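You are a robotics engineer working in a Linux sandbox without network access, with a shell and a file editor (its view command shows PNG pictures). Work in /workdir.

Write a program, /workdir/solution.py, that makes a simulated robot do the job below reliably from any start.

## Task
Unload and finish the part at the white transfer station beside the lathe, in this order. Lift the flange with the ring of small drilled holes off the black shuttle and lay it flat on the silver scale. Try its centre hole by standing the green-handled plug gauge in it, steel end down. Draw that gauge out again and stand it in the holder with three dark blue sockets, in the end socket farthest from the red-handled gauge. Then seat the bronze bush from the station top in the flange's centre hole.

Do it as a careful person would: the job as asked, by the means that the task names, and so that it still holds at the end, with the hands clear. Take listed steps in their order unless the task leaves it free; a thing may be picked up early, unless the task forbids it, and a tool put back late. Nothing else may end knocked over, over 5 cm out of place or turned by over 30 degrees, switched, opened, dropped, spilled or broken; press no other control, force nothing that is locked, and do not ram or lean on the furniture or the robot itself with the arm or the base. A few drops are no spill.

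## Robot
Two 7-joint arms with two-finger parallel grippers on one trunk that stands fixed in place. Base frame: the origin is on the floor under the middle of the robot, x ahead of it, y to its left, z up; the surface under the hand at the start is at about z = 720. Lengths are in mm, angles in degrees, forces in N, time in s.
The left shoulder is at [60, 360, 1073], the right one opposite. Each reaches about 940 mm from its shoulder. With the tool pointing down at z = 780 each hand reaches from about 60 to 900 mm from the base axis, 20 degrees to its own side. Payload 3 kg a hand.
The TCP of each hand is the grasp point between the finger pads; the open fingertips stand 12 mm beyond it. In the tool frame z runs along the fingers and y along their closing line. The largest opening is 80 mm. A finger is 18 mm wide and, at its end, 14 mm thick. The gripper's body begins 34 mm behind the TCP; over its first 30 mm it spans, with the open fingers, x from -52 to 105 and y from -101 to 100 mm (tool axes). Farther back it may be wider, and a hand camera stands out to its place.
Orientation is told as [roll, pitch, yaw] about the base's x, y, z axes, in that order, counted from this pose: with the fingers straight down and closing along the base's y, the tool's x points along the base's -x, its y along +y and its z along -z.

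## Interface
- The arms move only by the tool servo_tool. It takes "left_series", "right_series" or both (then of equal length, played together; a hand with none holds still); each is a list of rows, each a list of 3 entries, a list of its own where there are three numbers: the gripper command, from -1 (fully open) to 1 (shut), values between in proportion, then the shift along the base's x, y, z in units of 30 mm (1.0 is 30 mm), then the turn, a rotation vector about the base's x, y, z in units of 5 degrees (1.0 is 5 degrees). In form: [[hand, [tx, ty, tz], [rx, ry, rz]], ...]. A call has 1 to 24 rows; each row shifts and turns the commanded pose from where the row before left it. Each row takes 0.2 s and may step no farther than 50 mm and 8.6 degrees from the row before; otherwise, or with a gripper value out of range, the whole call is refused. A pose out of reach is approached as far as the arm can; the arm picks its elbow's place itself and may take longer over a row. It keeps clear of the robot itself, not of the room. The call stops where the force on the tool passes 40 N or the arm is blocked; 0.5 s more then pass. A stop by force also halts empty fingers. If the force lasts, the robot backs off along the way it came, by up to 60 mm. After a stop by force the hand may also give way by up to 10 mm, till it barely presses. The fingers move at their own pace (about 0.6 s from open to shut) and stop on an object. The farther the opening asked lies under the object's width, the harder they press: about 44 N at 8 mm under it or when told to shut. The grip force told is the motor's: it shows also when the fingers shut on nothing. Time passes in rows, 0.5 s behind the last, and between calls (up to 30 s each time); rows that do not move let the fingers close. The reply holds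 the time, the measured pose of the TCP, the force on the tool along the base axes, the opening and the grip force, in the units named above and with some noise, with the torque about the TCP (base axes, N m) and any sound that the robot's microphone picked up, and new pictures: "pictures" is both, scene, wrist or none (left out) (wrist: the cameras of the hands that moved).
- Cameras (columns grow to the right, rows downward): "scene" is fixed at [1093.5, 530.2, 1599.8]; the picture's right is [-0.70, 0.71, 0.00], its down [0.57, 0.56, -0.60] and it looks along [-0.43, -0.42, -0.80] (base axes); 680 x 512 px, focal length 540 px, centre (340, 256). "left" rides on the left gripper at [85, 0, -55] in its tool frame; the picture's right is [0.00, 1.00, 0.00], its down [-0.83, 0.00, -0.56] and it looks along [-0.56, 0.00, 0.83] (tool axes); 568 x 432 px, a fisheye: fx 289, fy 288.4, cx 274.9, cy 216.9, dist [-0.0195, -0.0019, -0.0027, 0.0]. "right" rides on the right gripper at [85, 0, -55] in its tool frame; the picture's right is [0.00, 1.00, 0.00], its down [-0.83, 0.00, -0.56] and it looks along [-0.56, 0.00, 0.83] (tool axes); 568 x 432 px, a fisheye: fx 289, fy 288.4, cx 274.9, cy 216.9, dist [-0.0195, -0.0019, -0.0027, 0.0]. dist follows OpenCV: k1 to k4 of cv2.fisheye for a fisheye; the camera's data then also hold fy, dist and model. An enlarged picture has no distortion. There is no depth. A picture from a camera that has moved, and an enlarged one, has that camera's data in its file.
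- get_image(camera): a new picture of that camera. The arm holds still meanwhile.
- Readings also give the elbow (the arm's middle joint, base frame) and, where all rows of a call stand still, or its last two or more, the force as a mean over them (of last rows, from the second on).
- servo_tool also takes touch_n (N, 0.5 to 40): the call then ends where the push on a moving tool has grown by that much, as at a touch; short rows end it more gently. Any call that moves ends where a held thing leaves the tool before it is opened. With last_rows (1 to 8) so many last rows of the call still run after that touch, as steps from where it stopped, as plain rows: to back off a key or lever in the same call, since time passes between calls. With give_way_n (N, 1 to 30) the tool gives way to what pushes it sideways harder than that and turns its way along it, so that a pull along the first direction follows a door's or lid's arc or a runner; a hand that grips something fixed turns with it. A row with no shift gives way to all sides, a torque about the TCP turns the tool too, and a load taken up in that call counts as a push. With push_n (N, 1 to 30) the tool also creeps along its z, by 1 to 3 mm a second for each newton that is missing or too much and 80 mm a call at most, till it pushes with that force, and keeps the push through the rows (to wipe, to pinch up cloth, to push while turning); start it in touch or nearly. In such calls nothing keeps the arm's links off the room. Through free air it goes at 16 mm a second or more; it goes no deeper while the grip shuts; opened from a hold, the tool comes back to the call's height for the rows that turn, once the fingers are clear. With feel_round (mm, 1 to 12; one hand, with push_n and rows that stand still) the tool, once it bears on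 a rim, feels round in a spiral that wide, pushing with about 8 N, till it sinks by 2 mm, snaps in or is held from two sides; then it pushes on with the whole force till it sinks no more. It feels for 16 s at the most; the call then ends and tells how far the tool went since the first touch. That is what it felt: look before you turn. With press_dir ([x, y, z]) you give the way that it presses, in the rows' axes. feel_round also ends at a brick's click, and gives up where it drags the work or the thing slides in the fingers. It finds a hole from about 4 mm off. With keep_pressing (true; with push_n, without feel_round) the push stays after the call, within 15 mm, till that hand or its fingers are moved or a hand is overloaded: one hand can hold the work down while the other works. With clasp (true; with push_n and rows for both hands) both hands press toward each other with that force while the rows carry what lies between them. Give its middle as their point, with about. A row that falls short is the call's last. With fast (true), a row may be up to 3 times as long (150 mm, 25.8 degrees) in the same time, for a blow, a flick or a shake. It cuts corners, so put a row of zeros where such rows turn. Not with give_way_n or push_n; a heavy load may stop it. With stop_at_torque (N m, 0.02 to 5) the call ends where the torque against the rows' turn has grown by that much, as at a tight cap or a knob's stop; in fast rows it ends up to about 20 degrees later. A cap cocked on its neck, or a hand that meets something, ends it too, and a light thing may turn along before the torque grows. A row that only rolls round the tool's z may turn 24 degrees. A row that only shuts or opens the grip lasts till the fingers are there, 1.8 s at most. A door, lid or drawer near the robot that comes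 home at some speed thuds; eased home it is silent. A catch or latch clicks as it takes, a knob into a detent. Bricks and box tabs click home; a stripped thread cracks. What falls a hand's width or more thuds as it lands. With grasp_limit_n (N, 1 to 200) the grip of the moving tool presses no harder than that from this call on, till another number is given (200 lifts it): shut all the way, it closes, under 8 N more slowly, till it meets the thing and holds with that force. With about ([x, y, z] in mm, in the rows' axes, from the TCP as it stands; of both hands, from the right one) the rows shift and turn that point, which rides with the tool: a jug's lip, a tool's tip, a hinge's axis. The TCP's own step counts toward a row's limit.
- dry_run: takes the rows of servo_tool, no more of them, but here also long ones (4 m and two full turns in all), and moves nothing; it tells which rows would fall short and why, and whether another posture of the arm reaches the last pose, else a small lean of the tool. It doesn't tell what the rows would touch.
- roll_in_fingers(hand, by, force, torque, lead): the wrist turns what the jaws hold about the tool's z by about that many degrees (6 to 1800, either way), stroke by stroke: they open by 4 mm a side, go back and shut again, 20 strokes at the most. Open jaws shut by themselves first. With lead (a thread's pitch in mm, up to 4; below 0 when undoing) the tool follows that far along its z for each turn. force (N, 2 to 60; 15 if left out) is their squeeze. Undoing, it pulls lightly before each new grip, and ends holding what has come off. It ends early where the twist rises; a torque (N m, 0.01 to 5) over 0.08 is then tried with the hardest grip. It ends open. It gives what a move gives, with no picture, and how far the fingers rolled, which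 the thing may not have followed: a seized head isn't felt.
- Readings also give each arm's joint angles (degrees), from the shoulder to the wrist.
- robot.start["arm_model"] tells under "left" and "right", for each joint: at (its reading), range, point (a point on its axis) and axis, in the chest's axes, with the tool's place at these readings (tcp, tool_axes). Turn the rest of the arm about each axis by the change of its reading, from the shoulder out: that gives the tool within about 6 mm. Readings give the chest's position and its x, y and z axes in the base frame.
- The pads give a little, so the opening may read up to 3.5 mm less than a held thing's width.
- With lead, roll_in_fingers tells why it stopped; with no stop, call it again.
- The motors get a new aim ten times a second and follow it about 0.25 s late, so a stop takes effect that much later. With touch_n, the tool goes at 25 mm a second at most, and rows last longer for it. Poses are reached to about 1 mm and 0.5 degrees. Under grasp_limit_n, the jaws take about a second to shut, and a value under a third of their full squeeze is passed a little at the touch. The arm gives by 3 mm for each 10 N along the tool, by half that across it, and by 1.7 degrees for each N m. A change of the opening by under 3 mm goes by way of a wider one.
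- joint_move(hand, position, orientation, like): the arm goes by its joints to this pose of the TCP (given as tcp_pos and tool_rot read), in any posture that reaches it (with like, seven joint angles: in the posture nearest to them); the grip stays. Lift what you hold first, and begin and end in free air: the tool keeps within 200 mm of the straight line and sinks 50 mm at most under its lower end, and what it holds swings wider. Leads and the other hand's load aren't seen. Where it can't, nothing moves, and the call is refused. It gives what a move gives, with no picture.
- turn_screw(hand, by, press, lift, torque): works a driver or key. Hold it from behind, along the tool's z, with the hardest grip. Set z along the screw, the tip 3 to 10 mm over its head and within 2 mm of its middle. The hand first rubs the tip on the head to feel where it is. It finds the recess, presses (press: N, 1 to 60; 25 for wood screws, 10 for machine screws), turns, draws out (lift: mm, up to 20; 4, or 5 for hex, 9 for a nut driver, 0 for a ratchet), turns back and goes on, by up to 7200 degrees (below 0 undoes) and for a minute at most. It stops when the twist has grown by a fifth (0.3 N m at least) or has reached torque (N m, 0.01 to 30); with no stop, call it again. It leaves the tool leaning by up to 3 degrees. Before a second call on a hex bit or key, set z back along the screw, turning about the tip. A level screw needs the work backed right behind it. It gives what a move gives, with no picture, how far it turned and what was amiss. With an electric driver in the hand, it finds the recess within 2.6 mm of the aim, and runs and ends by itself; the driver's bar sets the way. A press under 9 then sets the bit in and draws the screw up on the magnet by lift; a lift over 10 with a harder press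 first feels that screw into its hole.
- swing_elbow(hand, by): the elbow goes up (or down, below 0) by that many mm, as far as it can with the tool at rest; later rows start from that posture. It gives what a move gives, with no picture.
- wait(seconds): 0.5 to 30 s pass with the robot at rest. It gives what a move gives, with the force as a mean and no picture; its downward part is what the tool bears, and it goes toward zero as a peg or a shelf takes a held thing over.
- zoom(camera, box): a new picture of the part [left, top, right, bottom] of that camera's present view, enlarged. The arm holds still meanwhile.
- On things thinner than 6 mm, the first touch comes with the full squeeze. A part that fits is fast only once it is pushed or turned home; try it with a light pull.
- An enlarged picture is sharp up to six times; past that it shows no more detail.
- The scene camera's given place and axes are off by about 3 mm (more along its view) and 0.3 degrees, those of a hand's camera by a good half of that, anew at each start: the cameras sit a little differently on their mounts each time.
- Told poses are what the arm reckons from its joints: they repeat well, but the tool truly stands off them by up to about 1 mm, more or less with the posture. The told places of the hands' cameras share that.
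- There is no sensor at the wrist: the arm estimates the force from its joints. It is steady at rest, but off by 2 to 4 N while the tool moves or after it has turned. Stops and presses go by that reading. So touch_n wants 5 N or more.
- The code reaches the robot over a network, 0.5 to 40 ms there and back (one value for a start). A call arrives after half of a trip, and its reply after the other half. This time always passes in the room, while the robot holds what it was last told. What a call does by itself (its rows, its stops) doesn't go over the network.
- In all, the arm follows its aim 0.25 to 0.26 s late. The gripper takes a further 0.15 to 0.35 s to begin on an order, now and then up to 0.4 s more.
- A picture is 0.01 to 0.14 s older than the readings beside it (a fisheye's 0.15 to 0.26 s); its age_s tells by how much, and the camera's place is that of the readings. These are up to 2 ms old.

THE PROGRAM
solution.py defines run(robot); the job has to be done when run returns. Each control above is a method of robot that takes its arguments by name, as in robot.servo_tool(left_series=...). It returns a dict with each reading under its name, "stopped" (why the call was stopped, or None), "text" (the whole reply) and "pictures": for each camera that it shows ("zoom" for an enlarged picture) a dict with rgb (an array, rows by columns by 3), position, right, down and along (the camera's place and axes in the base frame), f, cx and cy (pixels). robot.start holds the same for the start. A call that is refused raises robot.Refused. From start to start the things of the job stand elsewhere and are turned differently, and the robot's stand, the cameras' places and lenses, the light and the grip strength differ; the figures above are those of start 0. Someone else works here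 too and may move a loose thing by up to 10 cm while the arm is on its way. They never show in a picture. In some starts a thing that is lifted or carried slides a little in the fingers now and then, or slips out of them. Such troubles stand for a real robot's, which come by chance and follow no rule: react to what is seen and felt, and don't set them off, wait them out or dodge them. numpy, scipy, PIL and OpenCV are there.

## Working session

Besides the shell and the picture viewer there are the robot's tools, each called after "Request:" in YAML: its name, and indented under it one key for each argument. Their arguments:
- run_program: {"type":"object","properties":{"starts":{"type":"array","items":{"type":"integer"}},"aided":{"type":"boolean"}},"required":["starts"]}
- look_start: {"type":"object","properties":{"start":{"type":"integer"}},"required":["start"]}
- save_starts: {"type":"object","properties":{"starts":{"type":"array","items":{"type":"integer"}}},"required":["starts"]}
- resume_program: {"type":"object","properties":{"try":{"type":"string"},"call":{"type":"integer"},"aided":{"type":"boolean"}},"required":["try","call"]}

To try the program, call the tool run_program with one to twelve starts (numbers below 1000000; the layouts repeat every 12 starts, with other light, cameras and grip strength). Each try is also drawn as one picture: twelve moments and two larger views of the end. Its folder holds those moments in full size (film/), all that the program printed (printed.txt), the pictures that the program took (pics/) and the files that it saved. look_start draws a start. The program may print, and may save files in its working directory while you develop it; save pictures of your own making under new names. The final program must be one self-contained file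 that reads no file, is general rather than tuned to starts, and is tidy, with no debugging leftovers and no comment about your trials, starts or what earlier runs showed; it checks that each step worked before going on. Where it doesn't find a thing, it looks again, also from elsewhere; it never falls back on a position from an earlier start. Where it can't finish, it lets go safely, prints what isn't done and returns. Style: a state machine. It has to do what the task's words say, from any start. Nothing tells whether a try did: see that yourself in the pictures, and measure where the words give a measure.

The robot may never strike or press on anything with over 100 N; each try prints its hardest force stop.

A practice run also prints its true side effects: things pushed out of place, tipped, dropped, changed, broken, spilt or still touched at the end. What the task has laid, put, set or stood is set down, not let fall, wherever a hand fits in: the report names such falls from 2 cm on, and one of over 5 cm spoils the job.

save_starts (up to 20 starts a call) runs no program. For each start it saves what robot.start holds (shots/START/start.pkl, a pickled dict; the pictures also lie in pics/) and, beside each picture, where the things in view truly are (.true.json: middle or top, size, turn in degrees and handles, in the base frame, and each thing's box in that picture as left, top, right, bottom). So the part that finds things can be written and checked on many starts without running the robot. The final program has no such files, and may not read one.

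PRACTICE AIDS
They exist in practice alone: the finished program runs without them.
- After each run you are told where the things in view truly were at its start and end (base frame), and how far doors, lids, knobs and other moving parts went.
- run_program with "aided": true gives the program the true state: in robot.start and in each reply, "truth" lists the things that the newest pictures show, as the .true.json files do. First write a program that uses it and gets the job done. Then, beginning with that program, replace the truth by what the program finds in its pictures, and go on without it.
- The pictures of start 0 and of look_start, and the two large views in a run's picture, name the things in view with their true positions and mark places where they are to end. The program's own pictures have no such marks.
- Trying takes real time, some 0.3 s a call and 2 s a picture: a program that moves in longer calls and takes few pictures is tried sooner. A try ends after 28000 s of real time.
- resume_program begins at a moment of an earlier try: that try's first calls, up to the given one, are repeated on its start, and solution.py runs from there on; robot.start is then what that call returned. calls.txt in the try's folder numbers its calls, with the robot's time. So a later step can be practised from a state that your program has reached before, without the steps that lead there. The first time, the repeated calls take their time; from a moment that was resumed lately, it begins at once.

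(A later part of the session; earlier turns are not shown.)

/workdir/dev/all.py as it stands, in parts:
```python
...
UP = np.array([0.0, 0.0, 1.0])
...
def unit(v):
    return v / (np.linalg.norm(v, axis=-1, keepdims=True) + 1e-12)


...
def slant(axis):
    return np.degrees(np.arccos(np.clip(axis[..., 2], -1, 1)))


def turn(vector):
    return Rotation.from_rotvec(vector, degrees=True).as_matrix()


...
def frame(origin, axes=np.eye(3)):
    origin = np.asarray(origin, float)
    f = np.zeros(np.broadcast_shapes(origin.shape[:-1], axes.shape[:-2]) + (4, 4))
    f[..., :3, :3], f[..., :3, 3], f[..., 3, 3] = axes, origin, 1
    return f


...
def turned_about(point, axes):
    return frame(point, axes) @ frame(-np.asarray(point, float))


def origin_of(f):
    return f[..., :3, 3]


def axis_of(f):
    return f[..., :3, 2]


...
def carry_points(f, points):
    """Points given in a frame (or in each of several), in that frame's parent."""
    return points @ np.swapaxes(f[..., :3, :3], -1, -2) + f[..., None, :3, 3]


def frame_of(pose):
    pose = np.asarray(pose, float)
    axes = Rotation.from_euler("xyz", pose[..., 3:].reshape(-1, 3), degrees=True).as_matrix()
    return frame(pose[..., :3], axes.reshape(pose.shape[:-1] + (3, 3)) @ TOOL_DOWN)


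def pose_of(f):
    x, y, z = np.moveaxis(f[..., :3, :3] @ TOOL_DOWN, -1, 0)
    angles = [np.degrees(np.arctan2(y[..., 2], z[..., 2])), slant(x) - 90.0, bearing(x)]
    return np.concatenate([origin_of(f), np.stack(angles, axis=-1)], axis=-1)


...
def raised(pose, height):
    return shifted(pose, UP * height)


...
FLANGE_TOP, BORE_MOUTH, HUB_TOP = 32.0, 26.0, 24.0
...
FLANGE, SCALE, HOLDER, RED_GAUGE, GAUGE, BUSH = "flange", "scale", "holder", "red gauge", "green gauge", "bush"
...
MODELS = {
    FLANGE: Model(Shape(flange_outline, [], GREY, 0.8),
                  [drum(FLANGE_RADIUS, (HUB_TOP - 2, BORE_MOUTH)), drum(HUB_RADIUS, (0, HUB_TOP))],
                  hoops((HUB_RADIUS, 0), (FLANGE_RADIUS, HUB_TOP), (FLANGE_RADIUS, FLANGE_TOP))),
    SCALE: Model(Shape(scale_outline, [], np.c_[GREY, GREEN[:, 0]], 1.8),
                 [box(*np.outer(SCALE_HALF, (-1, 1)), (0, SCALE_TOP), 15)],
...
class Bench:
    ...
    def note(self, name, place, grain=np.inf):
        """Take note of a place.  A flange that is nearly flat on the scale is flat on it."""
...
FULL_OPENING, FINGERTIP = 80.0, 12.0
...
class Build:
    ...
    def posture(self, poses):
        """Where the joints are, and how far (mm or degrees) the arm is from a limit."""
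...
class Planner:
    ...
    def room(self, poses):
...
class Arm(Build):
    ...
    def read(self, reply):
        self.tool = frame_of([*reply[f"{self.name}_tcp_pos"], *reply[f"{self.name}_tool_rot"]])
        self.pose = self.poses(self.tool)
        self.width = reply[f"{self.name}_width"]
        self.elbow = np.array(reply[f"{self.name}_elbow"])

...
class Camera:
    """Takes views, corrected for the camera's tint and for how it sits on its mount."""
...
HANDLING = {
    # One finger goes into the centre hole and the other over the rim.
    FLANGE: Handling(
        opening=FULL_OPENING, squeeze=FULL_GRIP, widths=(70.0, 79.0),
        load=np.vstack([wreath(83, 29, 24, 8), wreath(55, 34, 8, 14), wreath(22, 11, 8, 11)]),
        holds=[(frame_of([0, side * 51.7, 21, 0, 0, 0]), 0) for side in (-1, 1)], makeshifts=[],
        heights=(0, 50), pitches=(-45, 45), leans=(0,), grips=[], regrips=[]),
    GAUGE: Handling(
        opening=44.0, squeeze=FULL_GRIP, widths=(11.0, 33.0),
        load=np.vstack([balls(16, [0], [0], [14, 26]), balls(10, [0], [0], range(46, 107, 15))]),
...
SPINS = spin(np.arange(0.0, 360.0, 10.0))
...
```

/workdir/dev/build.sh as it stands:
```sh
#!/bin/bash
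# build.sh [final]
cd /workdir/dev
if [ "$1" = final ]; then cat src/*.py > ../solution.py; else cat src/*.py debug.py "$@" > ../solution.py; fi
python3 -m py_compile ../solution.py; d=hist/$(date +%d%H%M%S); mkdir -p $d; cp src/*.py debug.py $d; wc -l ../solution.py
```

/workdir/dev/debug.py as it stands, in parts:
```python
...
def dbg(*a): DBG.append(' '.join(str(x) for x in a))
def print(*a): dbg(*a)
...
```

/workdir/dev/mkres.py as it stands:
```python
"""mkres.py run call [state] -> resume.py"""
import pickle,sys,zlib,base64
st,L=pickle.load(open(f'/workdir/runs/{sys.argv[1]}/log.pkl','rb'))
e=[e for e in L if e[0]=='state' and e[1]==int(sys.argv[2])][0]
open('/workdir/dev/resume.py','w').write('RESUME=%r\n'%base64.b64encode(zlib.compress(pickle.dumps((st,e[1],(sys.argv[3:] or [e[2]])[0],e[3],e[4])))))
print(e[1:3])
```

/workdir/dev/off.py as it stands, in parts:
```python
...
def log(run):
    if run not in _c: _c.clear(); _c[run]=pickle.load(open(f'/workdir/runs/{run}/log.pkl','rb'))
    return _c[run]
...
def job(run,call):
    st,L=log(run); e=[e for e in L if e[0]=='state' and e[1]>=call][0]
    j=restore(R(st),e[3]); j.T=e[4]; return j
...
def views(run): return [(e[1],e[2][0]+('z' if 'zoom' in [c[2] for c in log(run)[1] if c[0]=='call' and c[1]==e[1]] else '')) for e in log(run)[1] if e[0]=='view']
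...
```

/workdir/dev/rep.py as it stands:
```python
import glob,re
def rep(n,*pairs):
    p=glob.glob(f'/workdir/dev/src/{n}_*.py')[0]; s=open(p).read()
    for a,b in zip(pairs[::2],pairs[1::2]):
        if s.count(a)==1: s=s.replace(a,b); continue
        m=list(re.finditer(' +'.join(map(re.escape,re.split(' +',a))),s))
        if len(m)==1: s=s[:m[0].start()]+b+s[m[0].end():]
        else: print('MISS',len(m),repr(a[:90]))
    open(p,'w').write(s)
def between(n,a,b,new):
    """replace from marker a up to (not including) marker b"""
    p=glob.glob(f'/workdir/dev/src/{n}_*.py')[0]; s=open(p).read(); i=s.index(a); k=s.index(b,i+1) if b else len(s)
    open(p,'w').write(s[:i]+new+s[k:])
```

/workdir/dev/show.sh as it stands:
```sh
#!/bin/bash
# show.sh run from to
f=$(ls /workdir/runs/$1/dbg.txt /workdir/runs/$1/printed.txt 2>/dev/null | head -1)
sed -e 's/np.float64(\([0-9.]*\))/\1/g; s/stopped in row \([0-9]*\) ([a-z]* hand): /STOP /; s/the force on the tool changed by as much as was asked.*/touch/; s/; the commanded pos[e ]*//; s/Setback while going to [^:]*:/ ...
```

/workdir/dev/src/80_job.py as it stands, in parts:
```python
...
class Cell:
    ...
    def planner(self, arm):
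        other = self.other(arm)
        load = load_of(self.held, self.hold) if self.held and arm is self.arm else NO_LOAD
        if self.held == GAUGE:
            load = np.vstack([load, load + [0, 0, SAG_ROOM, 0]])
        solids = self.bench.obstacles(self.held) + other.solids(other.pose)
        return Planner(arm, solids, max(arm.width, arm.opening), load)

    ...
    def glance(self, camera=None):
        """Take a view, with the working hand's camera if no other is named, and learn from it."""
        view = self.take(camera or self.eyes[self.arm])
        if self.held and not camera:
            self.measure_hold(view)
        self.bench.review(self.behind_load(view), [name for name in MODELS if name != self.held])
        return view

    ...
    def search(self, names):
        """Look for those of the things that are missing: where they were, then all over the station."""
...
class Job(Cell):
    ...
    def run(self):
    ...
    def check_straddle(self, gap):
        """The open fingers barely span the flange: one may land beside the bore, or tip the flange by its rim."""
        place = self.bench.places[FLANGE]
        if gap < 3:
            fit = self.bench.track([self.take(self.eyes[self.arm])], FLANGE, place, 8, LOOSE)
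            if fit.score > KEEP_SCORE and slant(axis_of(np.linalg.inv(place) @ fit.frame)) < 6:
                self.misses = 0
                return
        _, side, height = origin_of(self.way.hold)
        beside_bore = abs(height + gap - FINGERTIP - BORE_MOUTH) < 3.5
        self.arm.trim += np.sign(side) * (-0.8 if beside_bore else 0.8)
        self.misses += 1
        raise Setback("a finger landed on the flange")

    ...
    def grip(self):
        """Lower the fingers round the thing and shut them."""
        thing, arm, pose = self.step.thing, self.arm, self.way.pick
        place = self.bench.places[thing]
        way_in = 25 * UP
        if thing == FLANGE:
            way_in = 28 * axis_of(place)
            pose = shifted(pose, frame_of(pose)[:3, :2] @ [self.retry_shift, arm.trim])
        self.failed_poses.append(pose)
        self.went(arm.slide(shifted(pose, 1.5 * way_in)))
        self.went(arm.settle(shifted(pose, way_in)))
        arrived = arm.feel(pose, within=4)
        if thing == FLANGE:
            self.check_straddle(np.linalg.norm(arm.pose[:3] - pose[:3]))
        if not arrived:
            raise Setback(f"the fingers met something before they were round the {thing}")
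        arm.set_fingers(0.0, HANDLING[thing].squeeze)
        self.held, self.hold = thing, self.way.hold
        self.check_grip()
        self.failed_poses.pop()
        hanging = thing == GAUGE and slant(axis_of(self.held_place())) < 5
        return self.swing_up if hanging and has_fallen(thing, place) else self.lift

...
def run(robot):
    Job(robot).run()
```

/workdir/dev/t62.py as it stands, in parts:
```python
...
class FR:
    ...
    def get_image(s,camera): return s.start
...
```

```bash
cd /workdir/dev; cat mc.py | head -30; cat > t84.py <<'EOF'
from off import *
j=job('053_start120',5)
c=np.array([824,375,794.]); ax=unit(c-[817,372,780.]); print(slant(ax),[a.shoulder for a in j.arms])
def P_of(c,ax):
    h=np.cross(UP,ax); return frame(c-16*ax,turn(unit(h)*slant(ax)))
P=P_of(c,ax); j.bench.note(FLANGE,P)
o=j.options
for roll in (0,5,10,15,20):
  for arm in j.arms[:1]:
    for side in (-1,1):
        hold=turned_about([0,side*12,20],turn([side*-roll,0,0]))@frame_of([0,side*51.7,21,0,0,0])
        poses=arm.poses(P@SPINS@hold); sl=arm.posture(poses).slack; r=o.planner(arm).room(poses); r2=o.planner(arm).room(raised(poses,55))
        k=np.minimum(r,r2).argmax(); print(roll,side,poses[k].round(),sl[k].round(1),r[k].round(1),r2[k].round(1))
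EOF
python3 t84.py
```

```text
"""Monte Carlo of fallen things: rest poses"""
from sim import *
import sim
sim.VERB=False
def setup(s,step):
    j=mkjob(s); b=j.bench
    b.note(FLANGE,{0:frame([884,152,738.]),7:frame([877,160,738.]),3:frame([859,106,738.])}.get(s,b.places[SCALE]@frame(UP*SCALE_TOP)))
    if step is SEAT_BUSH: b.note(GAUGE,seat_of(STOW_GAUGE,b.places))
    j.steps=list(STEPS[STEPS.index(step):]); return j
def fall(j,rng):
    b=j.bench; th=j.step.thing; hull=MODELS[th].hull
    solids=b.fixed(STATION_FLOORS)+b.solids(th)+placed([drum(90,(24,32))],b.places[FLANGE])
    gap=lambda P:np.min([s.distance(carry_points(P,hull)).min(axis=-1) for s in solids],axis=0)
    a=origin_of(b.places[th]) if j.step is not STOW_GAUGE else origin_of(b.places[FLANGE]); c=origin_of(seat_of(j.step,b.places))
    com=30 if th==GAUGE else 15; t0=94 if th==GAUGE else 83
    while 1:
        p=a+rng.uniform()*(c-a)+rng.normal(0,20 if th==GAUGE else 35,3); yaw=rng.uniform(0,360)
        zs=np.arange(734.,800,1.5); best=None
        for tilt in ([94,88,82,76,70,62,54,100,108] if th==GAUGE else [83]):
            P=frame(np.outer(zs,UP))@tipped(np.r_[p[:2],0],com,yaw,tilt); g=gap(P)>-1.2
            if not g[-1]: continue
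            k=len(zs)-np.argmin(g[::-1]) if not g.all() else 0
            if best is None or k<best[0]: best=k,P[k],tilt
        if best is None or best[0]>8: continue
        P=best[1]
        if best[2]==t0:
            d=heading(yaw+rng.choice([-90,90])); 
            for _ in range(int(rng.exponential(15 if th==GAUGE else 40)/2)):
                Q=frame(2*d)@P
                if gap(Q)<-1.3: break
28.545474196280864 [array([  59.9,  360. , 1073.1]), array([  60.1, -360. , 1073.1])]
0 -1 [780. 378. 821. -27. -11. -87.] -15.7 -15.7 -15.4
0 1 [780. 378. 821.  27.  11.  93.] -15.7 -15.7 -15.4
5 -1 [778. 378. 818. -22. -11. -87.] 5.2 5.2 5.7
5 1 [778. 378. 818.  22.  11.  93.] 5.2 5.2 5.7
10 -1 [777. 377. 815. -17. -11. -87.] 25.6 25.6 26.5
10 1 [777. 377. 815.  17.  11.  93.] 25.6 25.6 26.5
15 -1 [777. 368. 813. -13.  -6. -78.] 44.7 44.0 45.8
15 1 [776. 376. 812.  12.  11.  93.] 45.4 41.1 46.8
20 -1 [779. 359. 810.  -9.  -2. -70.] 50.3 50.3 54.8
20 1 [776. 376. 808.   7.  11.  93.] 48.8 43.0 53.2
```

```bash
cd /workdir/dev; cat > p1.py <<'EOF'
from rep import *
rep(70,'''    # One finger goes into the centre hole and the other over the rim.
''','''    # One finger goes into the centre hole and the other over the rim.
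    # Where the flange leans out of reach, the hand leans less than it does.
''','widths=(70.0, 79.0)','widths=(62.0, 79.0)',
'''for side in (-1, 1)], makeshifts=[],
''','''for side in (-1, 1)],
        makeshifts=[(frame_of([0, side * (51.7 - roll / 10), 22, -side * roll, 0, 0]), 2 * roll)
                    for side in (-1, 1) for roll in (7, 14)],
''')
rep(80,'way_in = 28 * axis_of(place)','way_in = -30 * axis_of(frame_of(pose))',
'''        _, side, height = origin_of(self.way.hold)
        beside_bore = abs(height + gap - FINGERTIP - BORE_MOUTH) < 3.5
        self.arm.trim += np.sign(side) * (-0.8 if beside_bore else 0.8)
''','''        side = np.sign(origin_of(self.way.hold)[1])
        inner_tip = origin_of(self.way.hold @ frame([0, -side * FULL_OPENING / 2, FINGERTIP - gap]))
        beside_bore = abs(inner_tip[2] - BORE_MOUTH) < 3.5
        self.arm.trim += side * (-0.8 if beside_bore else 0.8)
''')
EOF
python3 p1.py; cat > t84.py <<'EOF'
from off import *
for h,c in HANDLING[FLANGE].holds+HANDLING[FLANGE].makeshifts:
    s=np.sign(h[1,3]); q=carry_points(np.linalg.inv(h),np.array([[0,s*12,26],[0,s*89.4,24],[0,s*89.4,32.]]))
    print(pose_of(h),q[:,1:].round(1).tolist(), origin_of(h @ frame([0, -s * 40, 12])))
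EOF
python3 t84.py; grep "^==" ../runs/053_start120/dbg.txt | head -3; grep -n "def find_station" -A22 src/40_bench.py | head -5
cat > x12.py <<'EOF'
def recal(j):
    rep=j.robot.wait(seconds=0.5)
    for a in j.arms: a.read(rep); a.aim=a.pose
    st=dict(j.robot.start); st['pictures']={c:j.robot.get_image(camera=c)['pictures'][c] for c in('scene','left','right')}; j.robot.start=st
    j.eyes={a:Camera(j.robot,a.name,a) for a in j.arms}; j.scene=Camera(j.robot,'scene')
    j.bench.missing.update(MODELS)
def EXPERIMENT(j):
    recal(j); j.arm=j.arms[0]; j.glance(); j.steps=j.steps[:1]; j.finish=lambda:None
    j.run()
EOF
python3 mkres.py 053_start120 $(grep "^==" ../runs/053_start120/dbg.txt | sed -n 2p | sed 's/== #\([0-9]*\).*/\1/'); bash build.sh resume.py x12.py
```

```text
[  0.  -51.7  21.    0.    0.    0. ] [[39.7, -5.0], [-37.7, -3.0], [-37.7, -11.0]] [  0.  -11.7   9. ]
[ 0.  51.7 21.   0.   0.   0. ] [[-39.7, -5.0], [37.7, -3.0], [37.7, -11.0]] [ 0.  11.7  9. ]
[  0. -51.  22.   7.   0.   0.] [[39.2, 0.8], [-37.9, -6.7], [-36.9, -14.6]] [ 0.  -9.8 15. ]
[  0.  -50.3  22.   14.    0.    0. ] [[38.1, 5.4], [-37.5, -11.4], [-35.5, -19.2]] [ 0.  -8.6 20. ]
[ 0. 51. 22. -7.  0.  0.] [[-39.2, 0.8], [37.9, -6.7], [36.9, -14.6]] [ 0.   9.8 15. ]
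[  0.   50.3  22.  -14.    0.    0. ] [[-38.1, 5.4], [37.5, -11.4], [35.5, -19.2]] [ 0.   8.6 20. ]
== #0 t=0 cpu=1 survey [flange -> scale] left at [329.5 681.6 999.3   0.    0.    0. ] w 79.9
== #16 t=20 cpu=8 locate [flange -> scale] left at [692.  125.8 974.3  -0.2   0.1 -45.1] w 79.9
== #18 t=31 cpu=10 approach [flange -> scale] left at [801.5 379.6 974.3   0.    0.  -49.9] w 79.9
102:    def find_station(self, views):
103-        """Look for the flange, and round it for the station's edges."""
104-        shape = MODELS[FLANGE].shape
105-        level = frame(UP * (STATION_TOP + SHUTTLE_PIN))
106-        for view in views:
(16, 'locate')
2248 ../solution.py
```

Request:
resume_program:
  try: "054_start132"
  call: 34
  aided: true

```text
start 132: the program ran to its end; ended at 487 s after 245 calls; force stops 0; side effects: flange doesn't lie flat; picture: runs/055_start132/film.png
truly, at the start (base frame, mm): drilled flange middle [806.0, 382.0, 798.0], turned -45.0 degrees; parts scale middle [904.0, 144.0, 729.0], turned -105.0 degrees; green plug gauge middle [605.0, -26.0, 777.0], turned 162.0 degrees; drilled flange bore top [809.0, 379.0, 783.0], turned 11.0 degrees; left gauge socket top [515.0, -51.0, 728.0], turned -45.0 degrees; bronze bush middle [744.0, -181.0, 734.0], turned 104.0 degrees; red plug gauge middle [597.0, -133.0, 785.0], turned -46.0 degrees; gauge holder middle [556.0, -92.0, 736.0], turned -45.0 degrees
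truly, at the end (base frame, mm): drilled flange middle [824.0, 373.0, 795.0], turned -40.0 degrees; parts scale middle [904.0, 144.0, 729.0], turned -105.0 degrees; green plug gauge middle [605.0, -26.0, 777.0], turned 162.0 degrees; drilled flange bore top [817.0, 371.0, 781.0], turned 19.0 degrees; left gauge socket top [515.0, -51.0, 728.0], turned -45.0 degrees; bronze bush middle [744.0, -181.0, 734.0], turned 104.0 degrees; shuttle middle [805.0, 382.0, 757.0], slid to 1.0 (shut 0.0, open 340.0)
truly, parts that move: shuttle slides from 0 (shut) to 340 (open) mm: 0 at the start, 0 to 1.3 on the way, 1 at the end; parts scale tare button slides from 0 (shut) to 2 (open) mm: -0 at the start, -0 to -0 on the way, -0 at the end
cpu 67 {'the flange is not in the fingers.': 14, 'a finger landed on the flange.': 1} ['Not done: lay the flange on the scale.']
```

```bash
cd /workdir/dev; W=170 bash show.sh 055_start132 0 62; python3 - <<'EOF'
from off import *
st,L=log('055_start132')
for e in L:
    if e[0]=='call' and e[2]=='servo_tool' and e[1]<52: r=e[4]; print(e[1],r['left_tcp_pos'],r['left_tool_rot'],r['left_width'],r['left_contact_force'],(r['stopped'] or '')[:60])
print(views('055_start132')[:14])
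EOF
```

```text
 review #21: flange [823.3 373.4 795.1] tilt 25.8 err [-0.7 -1.6 1.1] tt 26 g0.9
 review #21: scale [904.5 143.7 729. ] tilt 0.0 err [0.5 -0.3 0. ] tt 0 g1.6
 review #21: red gauge [598.6 -131.9 785.5] tilt 0.0 g2.3
 review #21: G [605. -30.2 777.5] tilt 0.0 err [0. -4.2 0.5] tt 0 g2.0
 review #21: holder [556.6 -94.4 736.5] tilt 0.0 g2.3
== #21 t=59 cpu=4 locate [flange -> scale] left at [805.6 385.4 974.8 0.2 -0.1 -49.8] w 79.8
 way cost inf of 0 (0.0s)
 way left hold [-50.3 22. 0. ] pick [786, 402, 813, -1, -21, -119] put [856, 156, 760, 14, 0, -104] scale 0 cost 41 of 4 (1.0s)
 way cost inf of 0 (0.0s)
 way left hold [-50.3 22. 0. ] pick [786, 402, 813, -1, -21, -119] put [856, 156, 760, 14, 0, -104] scale 0 cost 41 of 4 (1.0s)
== #21 t=59 cpu=7 approach [flange -> scale] left at [805.6 385.4 974.8 0.2 -0.1 -49.8] w 79.8
 inspect #26 flange [824.1 375. 794.8] tilt 26.0 err [0.1 0. 0.8] tt 26 [0.93]
== #26 t=72 cpu=9 grip [flange -> scale] left at [784.6 401.8 858.2 -0.7 -21.2 -119.9] w 79.8
 #29 left touch_n=10.0 [786.9 403.4 813. -1. -21.6 -119.7] F [0.6 -1.8 -0.3] w 79.8 
SETBACK the flange is not in the fingers.
== #31 t=81 cpu=9 recover [flange -> scale] left at [794. 397.3 814.5 1.1 -21.5 -119.8] w 59.3
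== #33 t=85 cpu=9 locate [flange -> scale] left at [786.4 403.9 823.2 -1. -21.3 -119.6] w 79.8
 review #34: bush [742.5 -174.6 734.7] tilt 0.0 err [-1.5 6.4 0.7] tt 0 g2.1
 TRUTH moved drilled flange [824.0, 374.0, 795.0] -> [825.0, 370.0, 795.0] tilt 28
 review #36: flange [825.5 370.2 796.1] tilt 28.2 err [0.5 0.2 1.1] tt 28 g0.9
 way cost inf of 0 (0.0s)
 way left hold [-50.3 22. 0. ] pick [784, 376, 825, -14, -2, -97] put [855, 157, 760, 14, 0, -105] scale 0 cost 45 of 2 (0.4s)
 way cost inf of 0 (0.0s)
 way left hold [-50.3 22. 0. ] pick [784, 376, 825, -14, -2, -97] put [855, 157, 760, 14, 0, -105] scale 0 cost 45 of 2 (0.4s)
== #38 t=91 cpu=11 approach [flange -> scale] left at [832.7 369.3 975.4 -0.2 -0.1 -119.5] w 79.8
 inspect #40 flange [825.3 370.6 795.6] tilt 27.7 err [0.3 0.6 0.6] tt 28 [0.92]
== #40 t=95 cpu=13 grip [flange -> scale] left at [784.3 375.9 870.7 -14.1 -1.6 -97.5] w 79.8
 #43 left touch_n=10.0 [784. 376.4 824.7 -13.7 -2. -97. ] F [0.8 -0.1 1.1] w 79.8 
SETBACK the flange is not in the fingers.
== #45 t=104 cpu=13 recover [flange -> scale] left at [788.6 375.2 825.8 -12.1 -1.9 -97.1] w 61.6
 TRUTH moved drilled flange [825.0, 370.0, 797.0] -> [832.0, 370.0, 796.0] tilt 29
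== #46 t=106 cpu=13 locate [flange -> scale] left at [791. 374.7 827.7 -10.6 -1.6 -97.2] w 80.2
 review #49: flange [831.8 369. 796.4] tilt 29.6 err [-0.2 -1. 0.4] tt 29 g0.9
 way cost inf of 0 (0.0s)
 way left hold [-50.3 22. 0. ] pick [791, 362, 826, -15, 6, -84] put [855, 157, 760, 14, 0, -105] scale 0 cost 55 of 2 (0.5s)
 way cost inf of 0 (0.0s)
 way left hold [-50.3 22. 0. ] pick [791, 361, 826, -15, 6, -84] put [855, 157, 760, 14, 0, -105] scale 0 cost 55 of 2 (0.6s)
== #51 t=114 cpu=16 approach [flange -> scale] left at [839.3 368.2 975.4 2.9 0.4 -37. ] w 80.2
 inspect #53 flange [831.9 369.6 796.3] tilt 29.4 err [-0.1 -0.4 0.3] tt 29 [0.93]
== #53 t=120 cpu=16 grip [flange -> scale] left at [791.2 360.7 871.3 -11.9 5.9 -84.2] w 80.2
 #58 left touch_n=10.0 [791.1 363.7 825.6 -15.1 5.5 -84.5] F [0.5 0.4 2.3] w 80.2 
 TRUTH moved drilled flange [832.0, 370.0, 796.0] -> [829.0, 368.0, 801.0] tilt 33
SETBACK the flange is not in the fingers.
== #60 t=129 cpu=16 recover [flange -> scale] left at [795.2 363.4 828.7 -13.1 5.4 -84.4] w 59.3
 TRUTH moved drilled flange [829.0, 368.0, 801.0] -> [832.0, 369.0, 796.0] tilt 30
== #62 t=134 cpu=16 locate [flange -> scale] left at [790.8 363. 851.3 -15.1 5.7 -84.6] w 80.2
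22 [784.6, 401.8, 858.1] [-0.7, -21.2, -119.9] 79.8 [1.9, -0.2, 0.7] 
27 [794.2, 417.2, 853.9] [-1.0, -21.6, -119.7] 79.8 [2.4, 0.0, 2.0] 
28 [792.0, 413.1, 840.5] [-1.0, -21.6, -119.7] 79.8 [2.6, 1.4, 2.8] 
29 [786.9, 403.4, 813.0] [-1.0, -21.6, -119.7] 79.8 [0.6, -1.8, -0.3] 
31 [794.0, 397.3, 814.5] [1.1, -21.5, -119.8] 59.3 [20.5, -11.3, -0.8] 
32 [794.3, 396.4, 814.4] [1.4, -21.9, -119.7] 79.8 [0.0, 0.4, -1.5] 
33 [786.4, 403.9, 823.2] [-1.0, -21.3, -119.6] 79.8 [-1.3, -2.8, -1.7] 
35 [837.1, 369.8, 976.0] [-0.2, -0.1, -119.5] 79.8 [-0.9, -1.3, -1.8] 
37 [832.7, 369.3, 975.4] [-0.2, -0.1, -119.5] 79.8 [-1.2, -0.5, -2.0] 
39 [784.3, 375.9, 870.7] [-14.1, -1.6, -97.5] 79.8 [-1.1, -1.2, -2.2] 
41 [794.5, 375.6, 868.8] [-13.7, -2.0, -97.0] 79.8 [-1.8, -1.1, -2.3] 
42 [791.4, 376.1, 853.9] [-13.7, -2.0, -97.0] 79.8 [-2.2, -1.7, -1.7] 
43 [784.0, 376.4, 824.7] [-13.7, -2.0, -97.0] 79.8 [0.8, -0.1, 1.1] 
45 [788.6, 375.2, 825.8] [-12.1, -1.9, -97.1] 61.6 [13.3, -1.2, -0.3] 
46 [791.0, 374.7, 827.7] [-10.6, -1.6, -97.2] 80.2 [0.6, -0.4, 0.0] 
48 [836.3, 368.4, 975.9] [2.8, 0.0, -97.0] 80.2 [1.4, -0.5, -0.6] 
50 [839.3, 368.2, 975.4] [2.9, 0.4, -37.0] 80.2 [-0.8, -1.5, -2.6] 
[(19, 'l'), (20, 'r'), (21, 'l'), (26, 'l'), (30, 'l'), (34, 's'), (36, 'l'), (38, 'l'), (40, 'l'), (44, 'l'), (47, 's'), (49, 'l'), (51, 'l'), (53, 'l')]
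```

```bash
cd /workdir/dev; cat > p1.py <<'EOF'
from rep import *
rep(70,'widths=(62.0, 79.0)','widths=(54.0, 79.0)')
EOF
python3 p1.py; sed -i 's/    j.run()/    j.setbacks[j.step]=10; j.run()/' x12.py; bash build.sh resume.py x12.py
```

```text
2248 ../solution.py
```

Request:
resume_program:
  try: "054_start132"
  call: 34
  aided: true

```text
start 132: the program ran to its end; ended at 124 s after 42 calls; force stops 1, the hardest at 40 N; side effects: flange doesn't lie flat; picture: runs/056_start132/film.png
truly, at the start (base frame, mm): drilled flange middle [806.0, 382.0, 798.0], turned -45.0 degrees; parts scale middle [904.0, 144.0, 729.0], turned -105.0 degrees; green plug gauge middle [605.0, -26.0, 777.0], turned 162.0 degrees; drilled flange bore top [809.0, 379.0, 783.0], turned 11.0 degrees; left gauge socket top [515.0, -51.0, 728.0], turned -45.0 degrees; bronze bush middle [744.0, -181.0, 734.0], turned 104.0 degrees; red plug gauge middle [597.0, -133.0, 785.0], turned -46.0 degrees; gauge holder middle [556.0, -92.0, 736.0], turned -45.0 degrees
truly, at the end (base frame, mm): drilled flange middle [922.0, 324.0, 743.0], turned -23.0 degrees; parts scale middle [904.0, 142.0, 729.0], turned -105.0 degrees; green plug gauge middle [605.0, -26.0, 777.0], turned 162.0 degrees; drilled flange bore top [919.0, 326.0, 728.0], turned 32.0 degrees; left gauge socket top [515.0, -51.0, 728.0], turned -45.0 degrees; bronze bush middle [744.0, -181.0, 734.0], turned 104.0 degrees; shuttle middle [805.0, 382.0, 757.0], slid to 0.7 (shut 0.0, open 340.0)
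truly, parts that move: shuttle slides from 0 (shut) to 340 (open) mm: 0.4 at the start, 0.4 to 0.8 on the way, 0.7 at the end; parts scale tare button slides from 0 (shut) to 2 (open) mm: -0 at the start, -0 to -0 on the way, -0 at the end
cpu 19 {'the flange is not in the fingers.': 1, 'no hand can take the flange there.': 4} ['Not done: lay the flange on the scale.']
```

```bash
cd /workdir/dev; W=170 bash show.sh 056_start132 0 120 | grep -v "way cost inf" | uniq
```

```text
 review #21: flange [823.1 373.4 794.8] tilt 25.8 err [-0.9 -1.6 0.8] tt 26 g0.9
 review #21: scale [904.1 144.2 729. ] tilt 0.0 err [0.1 0.2 0. ] tt 0 g1.6
 review #21: red gauge [598.3 -131.2 785.5] tilt 0.0 g2.3
 review #21: G [605. -29.6 777.5] tilt 0.0 err [-0. -3.6 0.5] tt 0 g2.0
 review #21: holder [556.6 -93.5 736.5] tilt 0.0 g2.3
== #21 t=59 cpu=2 locate [flange -> scale] left at [805.4 385.3 974.7 0.2 -0.1 -49.8] w 79.8
 way left hold [-50.3 22. 0. ] pick [785, 402, 812, -1, -21, -119] put [855, 156, 760, 14, 0, -104] scale 0 cost 40 of 4 (0.7s)
 way left hold [-50.3 22. 0. ] pick [786, 402, 813, -1, -21, -119] put [855, 156, 760, 14, 0, -104] scale 0 cost 41 of 4 (0.7s)
== #23 t=64 cpu=7 approach [flange -> scale] left at [828.9 375.9 975.6 -0.3 0.1 -49.8] w 79.8
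 inspect #28 flange [823.8 374.9 794. ] tilt 26.0 err [-0.2 -0.1 -0. ] tt 26 [0.94]
== #28 t=74 cpu=9 grip [flange -> scale] left at [785.2 402.2 858.1 -1. -21. -119.7] w 79.8
 #32 left touch_n=10.0 [786.1 404. 811.8 -0.8 -21.7 -119.2] F [0.4 1.6 0.2] w 79.8 
 #34 left [793.5 397.2 812.6 0.6 -21.3 -119.2] F [2.2 0.3 0.5] w 60.0 STOP the force on the tool passed its limit at 40 N (the readings are from after the stop); the comm
== #34 t=84 cpu=9 lift [flange -> scale] left at [793.5 397.2 812.6 0.6 -21.3 -119.2] w 60.0
 #35 left [794.1 398.3 869. 0.6 -21.3 -119.2] F [0.5 0.1 -0.5] w 0.0 STOP the held thing left the toolis now the measured one 
SETBACK the flange is not in the fingers.
== #35 t=88 cpu=9 recover [flange -> scale] left at [794.1 398.3 869. 0.6 -21.3 -119.2] w 0.0
== #36 t=90 cpu=9 locate [flange -> scale] left at [794.1 398.4 868.8 0.6 -21.3 -119.1] w 80.2
 review #39: flange [921.5 323.7 743.8] tilt 13.9 err [-0.5 -0.3 0.8] tt 14 g1.1
SETBACK no hand can take the flange there.
== #41 t=100 cpu=14 recover [flange -> scale] left at [823.6 419.7 974.5 0.1 -0.1 -44.3] w 80.2
== #42 t=102 cpu=14 locate [flange -> scale] left at [823.7 419.7 974.6 0.1 -0.1 -44.3] w 80.2
 review #43: scale [899.9 149.9 729. ] tilt 0.0 err [-4.1 7.9 0. ] tt 0 g1.9
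 review #43: flange [923.7 326.5 738.6] tilt 13.9 err [1.7 2.5 -4.4] tt 14 g1.8
 review #45: scale [903.9 140.5 729. ] tilt 0.0 err [-0.1 -1.5 0. ] tt 0 g1.7
 review #45: flange [922.4 321.3 742.3] tilt 13.6 err [0.4 -2.7 -0.7] tt 14 g1.3
SETBACK no hand can take the flange there.
== #45 t=104 cpu=16 recover [flange -> scale] left at [826. 422. 974.3 0.1 -0.1 -44.3] w 80.2
== #46 t=107 cpu=16 locate [flange -> scale] left at [826. 421.9 974.4 0.1 -0.1 -44.3] w 80.2
 review #47: scale [899.7 149.3 729. ] tilt 0.0 err [-4.3 7.3 0. ] tt 0 g1.9
 review #47: flange [923.9 326.4 738.4] tilt 13.8 err [1.9 2.4 -4.6] tt 14 g1.8
 review #49: scale [903.8 140.5 729. ] tilt 0.0 err [-0.2 -1.5 0. ] tt 0 g1.7
 review #49: flange [922.4 321.4 742.5] tilt 13.6 err [0.4 -2.6 -0.5] tt 14 g1.3
SETBACK no hand can take the flange there.
== #49 t=108 cpu=18 recover [flange -> scale] left at [826. 421.9 974.4 0.1 -0.1 -44.3] w 80.2
== #50 t=111 cpu=18 locate [flange -> scale] left at [826. 421.9 974.4 0.1 -0.1 -44.3] w 80.2
 review #51: scale [899.7 149.3 729. ] tilt 0.0 err [-4.3 7.3 0. ] tt 0 g1.9
 review #51: flange [923.9 326.3 738.4] tilt 13.8 err [1.9 2.3 -4.6] tt 14 g1.8
 review #53: scale [904.4 140.7 729. ] tilt 0.0 err [0.4 -1.3 0. ] tt 0 g1.3
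 review #53: flange [921.6 321.4 743.8] tilt 13.7 err [-0.4 -2.6 0.8] tt 14 g1.3
SETBACK no hand can take the flange there.
== #53 t=114 cpu=19 give_up [flange -> scale] left at [791.1 286.8 974.3 0.2 0.2 15.8] w 80.2
Not done: lay the flange on the scale.
```

```bash
cd /workdir/dev; cat > p1.py <<'EOF'
from rep import *
rep(70,'widths=(54.0, 79.0)','widths=(70.0, 79.0)',
'''        makeshifts=[(frame_of([0, side * (51.7 - roll / 10), 22, -side * roll, 0, 0]), 2 * roll)
                    for side in (-1, 1) for roll in (7, 14)],
''','''        makeshifts=[(frame_of([0, side * 51.3, 24.5, -side * 7, pitch, 0]), abs(pitch))
                    for side in (-1, 1) for pitch in (0, -10, 10)],
''')
EOF
python3 p1.py; python3 t84.py;  bash build.sh resume.py x12.py
```

```text
[  0.  -51.7  21.    0.    0.    0. ] [[39.7, -5.0], [-37.7, -3.0], [-37.7, -11.0]] [  0.  -11.7   9. ]
[ 0.  51.7 21.   0.   0.   0. ] [[-39.7, -5.0], [37.7, -3.0], [37.7, -11.0]] [ 0.  11.7  9. ]
[  0.  -51.3  24.5   7.    0.    0. ] [[39.2, 3.3], [-37.9, -4.1], [-36.9, -12.1]] [  0.  -10.1  17.5]
[  0.  -51.3  24.5   7.  -10.   -0. ] [[39.2, 3.3], [-37.9, -4.2], [-36.9, -12.0]] [  1.2 -10.1  17.6]
[  0.  -51.3  24.5   7.   10.    0. ] [[39.2, 3.3], [-37.9, -4.2], [-36.9, -12.0]] [ -1.2 -10.1  17.6]
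[ 0.  51.3 24.5 -7.   0.   0. ] [[-39.2, 3.3], [37.9, -4.1], [36.9, -12.1]] [ 0.  10.1 17.5]
[  0.   51.3  24.5  -7.  -10.    0. ] [[-39.2, 3.3], [37.9, -4.2], [36.9, -12.0]] [ 1.2 10.1 17.6]
[ 0.  51.3 24.5 -7.  10.  -0. ] [[-39.2, 3.3], [37.9, -4.2], [36.9, -12.0]] [-1.2 10.1 17.6]
2248 ../solution.py
```

Request:
resume_program:
  try: "054_start132"
  call: 34
  aided: true

```text
start 132: the program ran to its end; ended at 111 s after 35 calls; force stops 0; side effects: none; picture: runs/057_start132/film.png
truly, at the start (base frame, mm): drilled flange middle [806.0, 382.0, 798.0], turned -45.0 degrees; parts scale middle [904.0, 144.0, 729.0], turned -105.0 degrees; green plug gauge middle [605.0, -26.0, 777.0], turned 162.0 degrees; drilled flange bore top [809.0, 379.0, 783.0], turned 11.0 degrees; left gauge socket top [515.0, -51.0, 728.0], turned -45.0 degrees; bronze bush middle [744.0, -181.0, 734.0], turned 104.0 degrees; red plug gauge middle [597.0, -133.0, 785.0], turned -46.0 degrees; gauge holder middle [556.0, -92.0, 736.0], turned -45.0 degrees
truly, at the end (base frame, mm): drilled flange middle [899.0, 144.0, 754.0], turned -36.0 degrees; parts scale middle [904.0, 144.0, 729.0], turned -105.0 degrees; green plug gauge middle [605.0, -26.0, 777.0], turned 162.0 degrees; drilled flange bore top [899.0, 144.0, 738.0], turned 19.0 degrees; left gauge socket top [515.0, -51.0, 728.0], turned -45.0 degrees; bronze bush middle [744.0, -181.0, 734.0], turned 104.0 degrees; shuttle middle [805.0, 382.0, 757.0], slid to 0.4 (shut 0.0, open 340.0); parts scale tare button middle [807.0, 114.0, 739.0], slid to -0.0 (shut 0.0, open 2.0)
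truly, parts that move: shuttle slides from 0 (shut) to 340 (open) mm: 0.4 at the start, 0.4 to 0.4 on the way, 0.4 at the end; parts scale tare button slides from 0 (shut) to 2 (open) mm: -0 at the start, -0 to -0 on the way, -0 at the end
cpu 13 {} []
```

```bash
cd /workdir/dev; W=170 bash show.sh 057_start132 0 120 | grep -v "way cost inf\|review" | uniq
```

```text
== #21 t=59 cpu=3 locate [flange -> scale] left at [805.4 385.3 974.7 0.2 -0.1 -49.8] w 79.8
 way left hold [-51.3 24.5 10. ] pick [790, 410, 811, -3, -14, -132] put [862, 172, 762, 7, 10, -124] scale 0 cost 41 of 6 (1.1s)
 way left hold [-51.3 24.5 10. ] pick [791, 410, 812, -3, -14, -132] put [862, 172, 762, 7, 10, -124] scale 0 cost 42 of 6 (1.0s)
== #23 t=64 cpu=7 approach [flange -> scale] left at [828.8 375.8 975.3 -0.3 0. -49.8] w 79.8
 inspect #25 flange [824.2 375.2 794.5] tilt 26.1 err [0.2 0.2 0.5] tt 26 [0.95]
== #25 t=71 cpu=8 grip [flange -> scale] left at [791. 409.2 857.5 -3.5 -13.4 -131.9] w 79.8
 #28 left touch_n=10.0 [792.5 412.7 811.2 -3.7 -13.8 -131.8] F [-1.9 0. 0.7] w 79.8 
== #30 t=79 cpu=8 lift [flange -> scale] left at [792.1 412.4 811.4 -3.6 -13.9 -132.1] w 76.8
 hold #33 [0.9 -51.4 24.5 7. 10. -0. ] flange [825. 375.9 848.4] tilt 26.1 err [1. 0.9 0.4] tt 26 [0.82, 0.92]
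== #33 t=84 cpu=9 carry [flange -> scale] left at [791.9 412.3 865.7 -3.7 -13.8 -132. ] w 76.8
 way left hold [-51.4 24.5 10. ] pick [791, 412, 866, -3, -14, -132] put [861, 171, 762, 7, 10, -124] scale 0 cost 28 of 1 (0.2s)
 hold #37 [0.5 -51.1 26. 6.2 10.3 -0.1] flange [859.8 274.9 830.6] tilt 14.9 err [0.8 0.9 -0.4] tt 15 [0.76, 0.94]
 way left hold [-51.1 26. 10.3] pick [822, 307, 845, 1, -4, -128] put [861, 180, 764, 6, 10, -134] scale 0 cost 32 of 1 (0.2s)
== #38 t=92 cpu=10 align [flange -> scale] left at [862.4 180.4 819.5 6.2 10.3 -134. ] w 76.8
 hold #40 [0.7 -51.1 26. 6.2 10.3 -0.1] flange [899.6 145.4 809.4] tilt 0.1 err [0.6 0.4 0.4] tt 1 [0.93, 0.91]
== #42 t=96 cpu=10 check_scale [flange -> scale] left at [861.3 179.7 770. 6.1 10.3 -134.1] w 76.8
 scale ok [0.57]
== #44 t=96 cpu=10 lower [flange -> scale] left at [861.3 179.7 770. 6.1 10.3 -134.1] w 76.8
 #45 left touch_n=10 [862. 179.7 763.7 6.4 9.8 -134.2] F [0.5 0. -5.4] w 76.8 STOP touch
== #45 t=98 cpu=10 release [flange -> scale] left at [862. 179.7 763.7 6.4 9.8 -134.2] w 76.8
== #47 t=103 cpu=10 verify [flange -> scale] left at [861.9 179.1 808.5 6.4 9.8 -134.2] w 80.2
 inspect #51 flange [898.9 142.5 754. ] tilt 0.0 err [-0.1 -1.5 0. ] tt 0 [0.79, 0.79, 0.79, 0.79, 0.79, 0.79]
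Done: lay the flange on the scale.
```

```bash
cd /workdir/dev; cat > t85.py <<'EOF'
import glob,re
n=0;T=0
for f in sorted(glob.glob('../runs/*/dbg.txt')):
    if f.split('/')[2]<'034': continue
    L=open(f).read().split('\n')
    k=sum(' lift [bush' in l for l in L); n+=k; T+=k>0
    for i,l in enumerate(L):
        if 'the bush is not in the fingers' in l or ('seat the bush' in l and 'held thing left' in l):
            lift=[x for x in L[:i] if x.startswith('==') and (' lift ' in x or ' grip ' in x)]
            st=[x for x in L[:i] if x.startswith('==')][-1].split()[4]
            out=re.search(r'at (\[.*?\])',L[i+1])
            nxt=[x for x in L[i:] if re.search(r'(inspect #\d+|review #\d+:) bush',x)]
            ins=[x for x in nxt if 'inspect' in x][:1] or nxt[:1]
            f3=lambda s:[round(float(v)) for v in s.strip('[]').split()][:5]
            print(f.split('/')[2],'OUT' if 'not in the f' in l else 'caught',st,lift and f3(re.search(r'at (\[.*?\])',lift[-1])[1]),out and f3(out[1]),ins and re.sub(' +',' ',re.search(r'bush (.*?tilt [\d.]+)',ins[0])[1]),'DONE' if any('Done: seat' in x for x in L) else 'FAIL')
print(n,T)
EOF
python3 t85.py; bash build.sh
```

```text
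034_start61 OUT carry [437, -8, 736, 0, 20] [681, 4, 824, 3, 17] [850.9 -9.7 734.7] tilt 180.0 FAIL
035_start61 OUT carry [438, -8, 736, 0, 20] None [] FAIL
039_start61 OUT lift [437, -8, 737, 0, 20] None [] FAIL
040_start68 caught carry [390, -197, 737, 0, 28] [763, -106, 806, 0, 4] [ 762.5 -111.2 753. ] tilt 0.0 DONE
041_start83 OUT carry [613, -37, 736, 0, 20] [682, -18, 808, 0, 0] [785.5 30.2 736.7] tilt 83.1 FAIL
045_start86 caught press_home [770, -206, 786, 0, 0] [773, -192, 799, 0, 34] [ 769.5 -199.9 772.4] tilt 36.9 DONE
045_start87 OUT carry [733, -177, 736, 0, 28] [597, 6, 886, 0, 0] [707.7 119.6 734. ] tilt 0.0 DONE
045_start87 OUT align [655, 8, 736, 0, 28] [876, 100, 798, 0, 28] [877. 96.7 752. ] tilt 0.0 DONE
045_start92 caught carry [390, -196, 737, 0, 28] [403, -210, 843, 0, 0] [ 753.3 -115.1 753. ] tilt 0.0 DONE
048_start98 OUT lift [436, -109, 749, 0, 35] [436, -109, 777, 0, 35] [ 433. -110.2 734. ] tilt 0.0 DONE
048_start98 OUT carry [433, -110, 736, 0, -12] [470, -94, 752, 0, -5] [496.8 -79.5 736.4] tilt 83.0 DONE
048_start98 OUT carry [508, -74, 746, 0, 30] [508, -74, 943, 0, 30] [ 679.3 -174. 737.7] tilt 83.1 DONE
051_start116 caught carry [390, -196, 736, 0, 28] [402, -211, 848, 0, 0] [ 749.5 -109.5 753. ] tilt 0.0 DONE
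053_start123 caught carry [734, -176, 737, 0, 28] [745, -185, 939, 0, 0] [658.7 10.1 734. ] tilt 0.0 DONE
98 65
2238 ../solution.py
```

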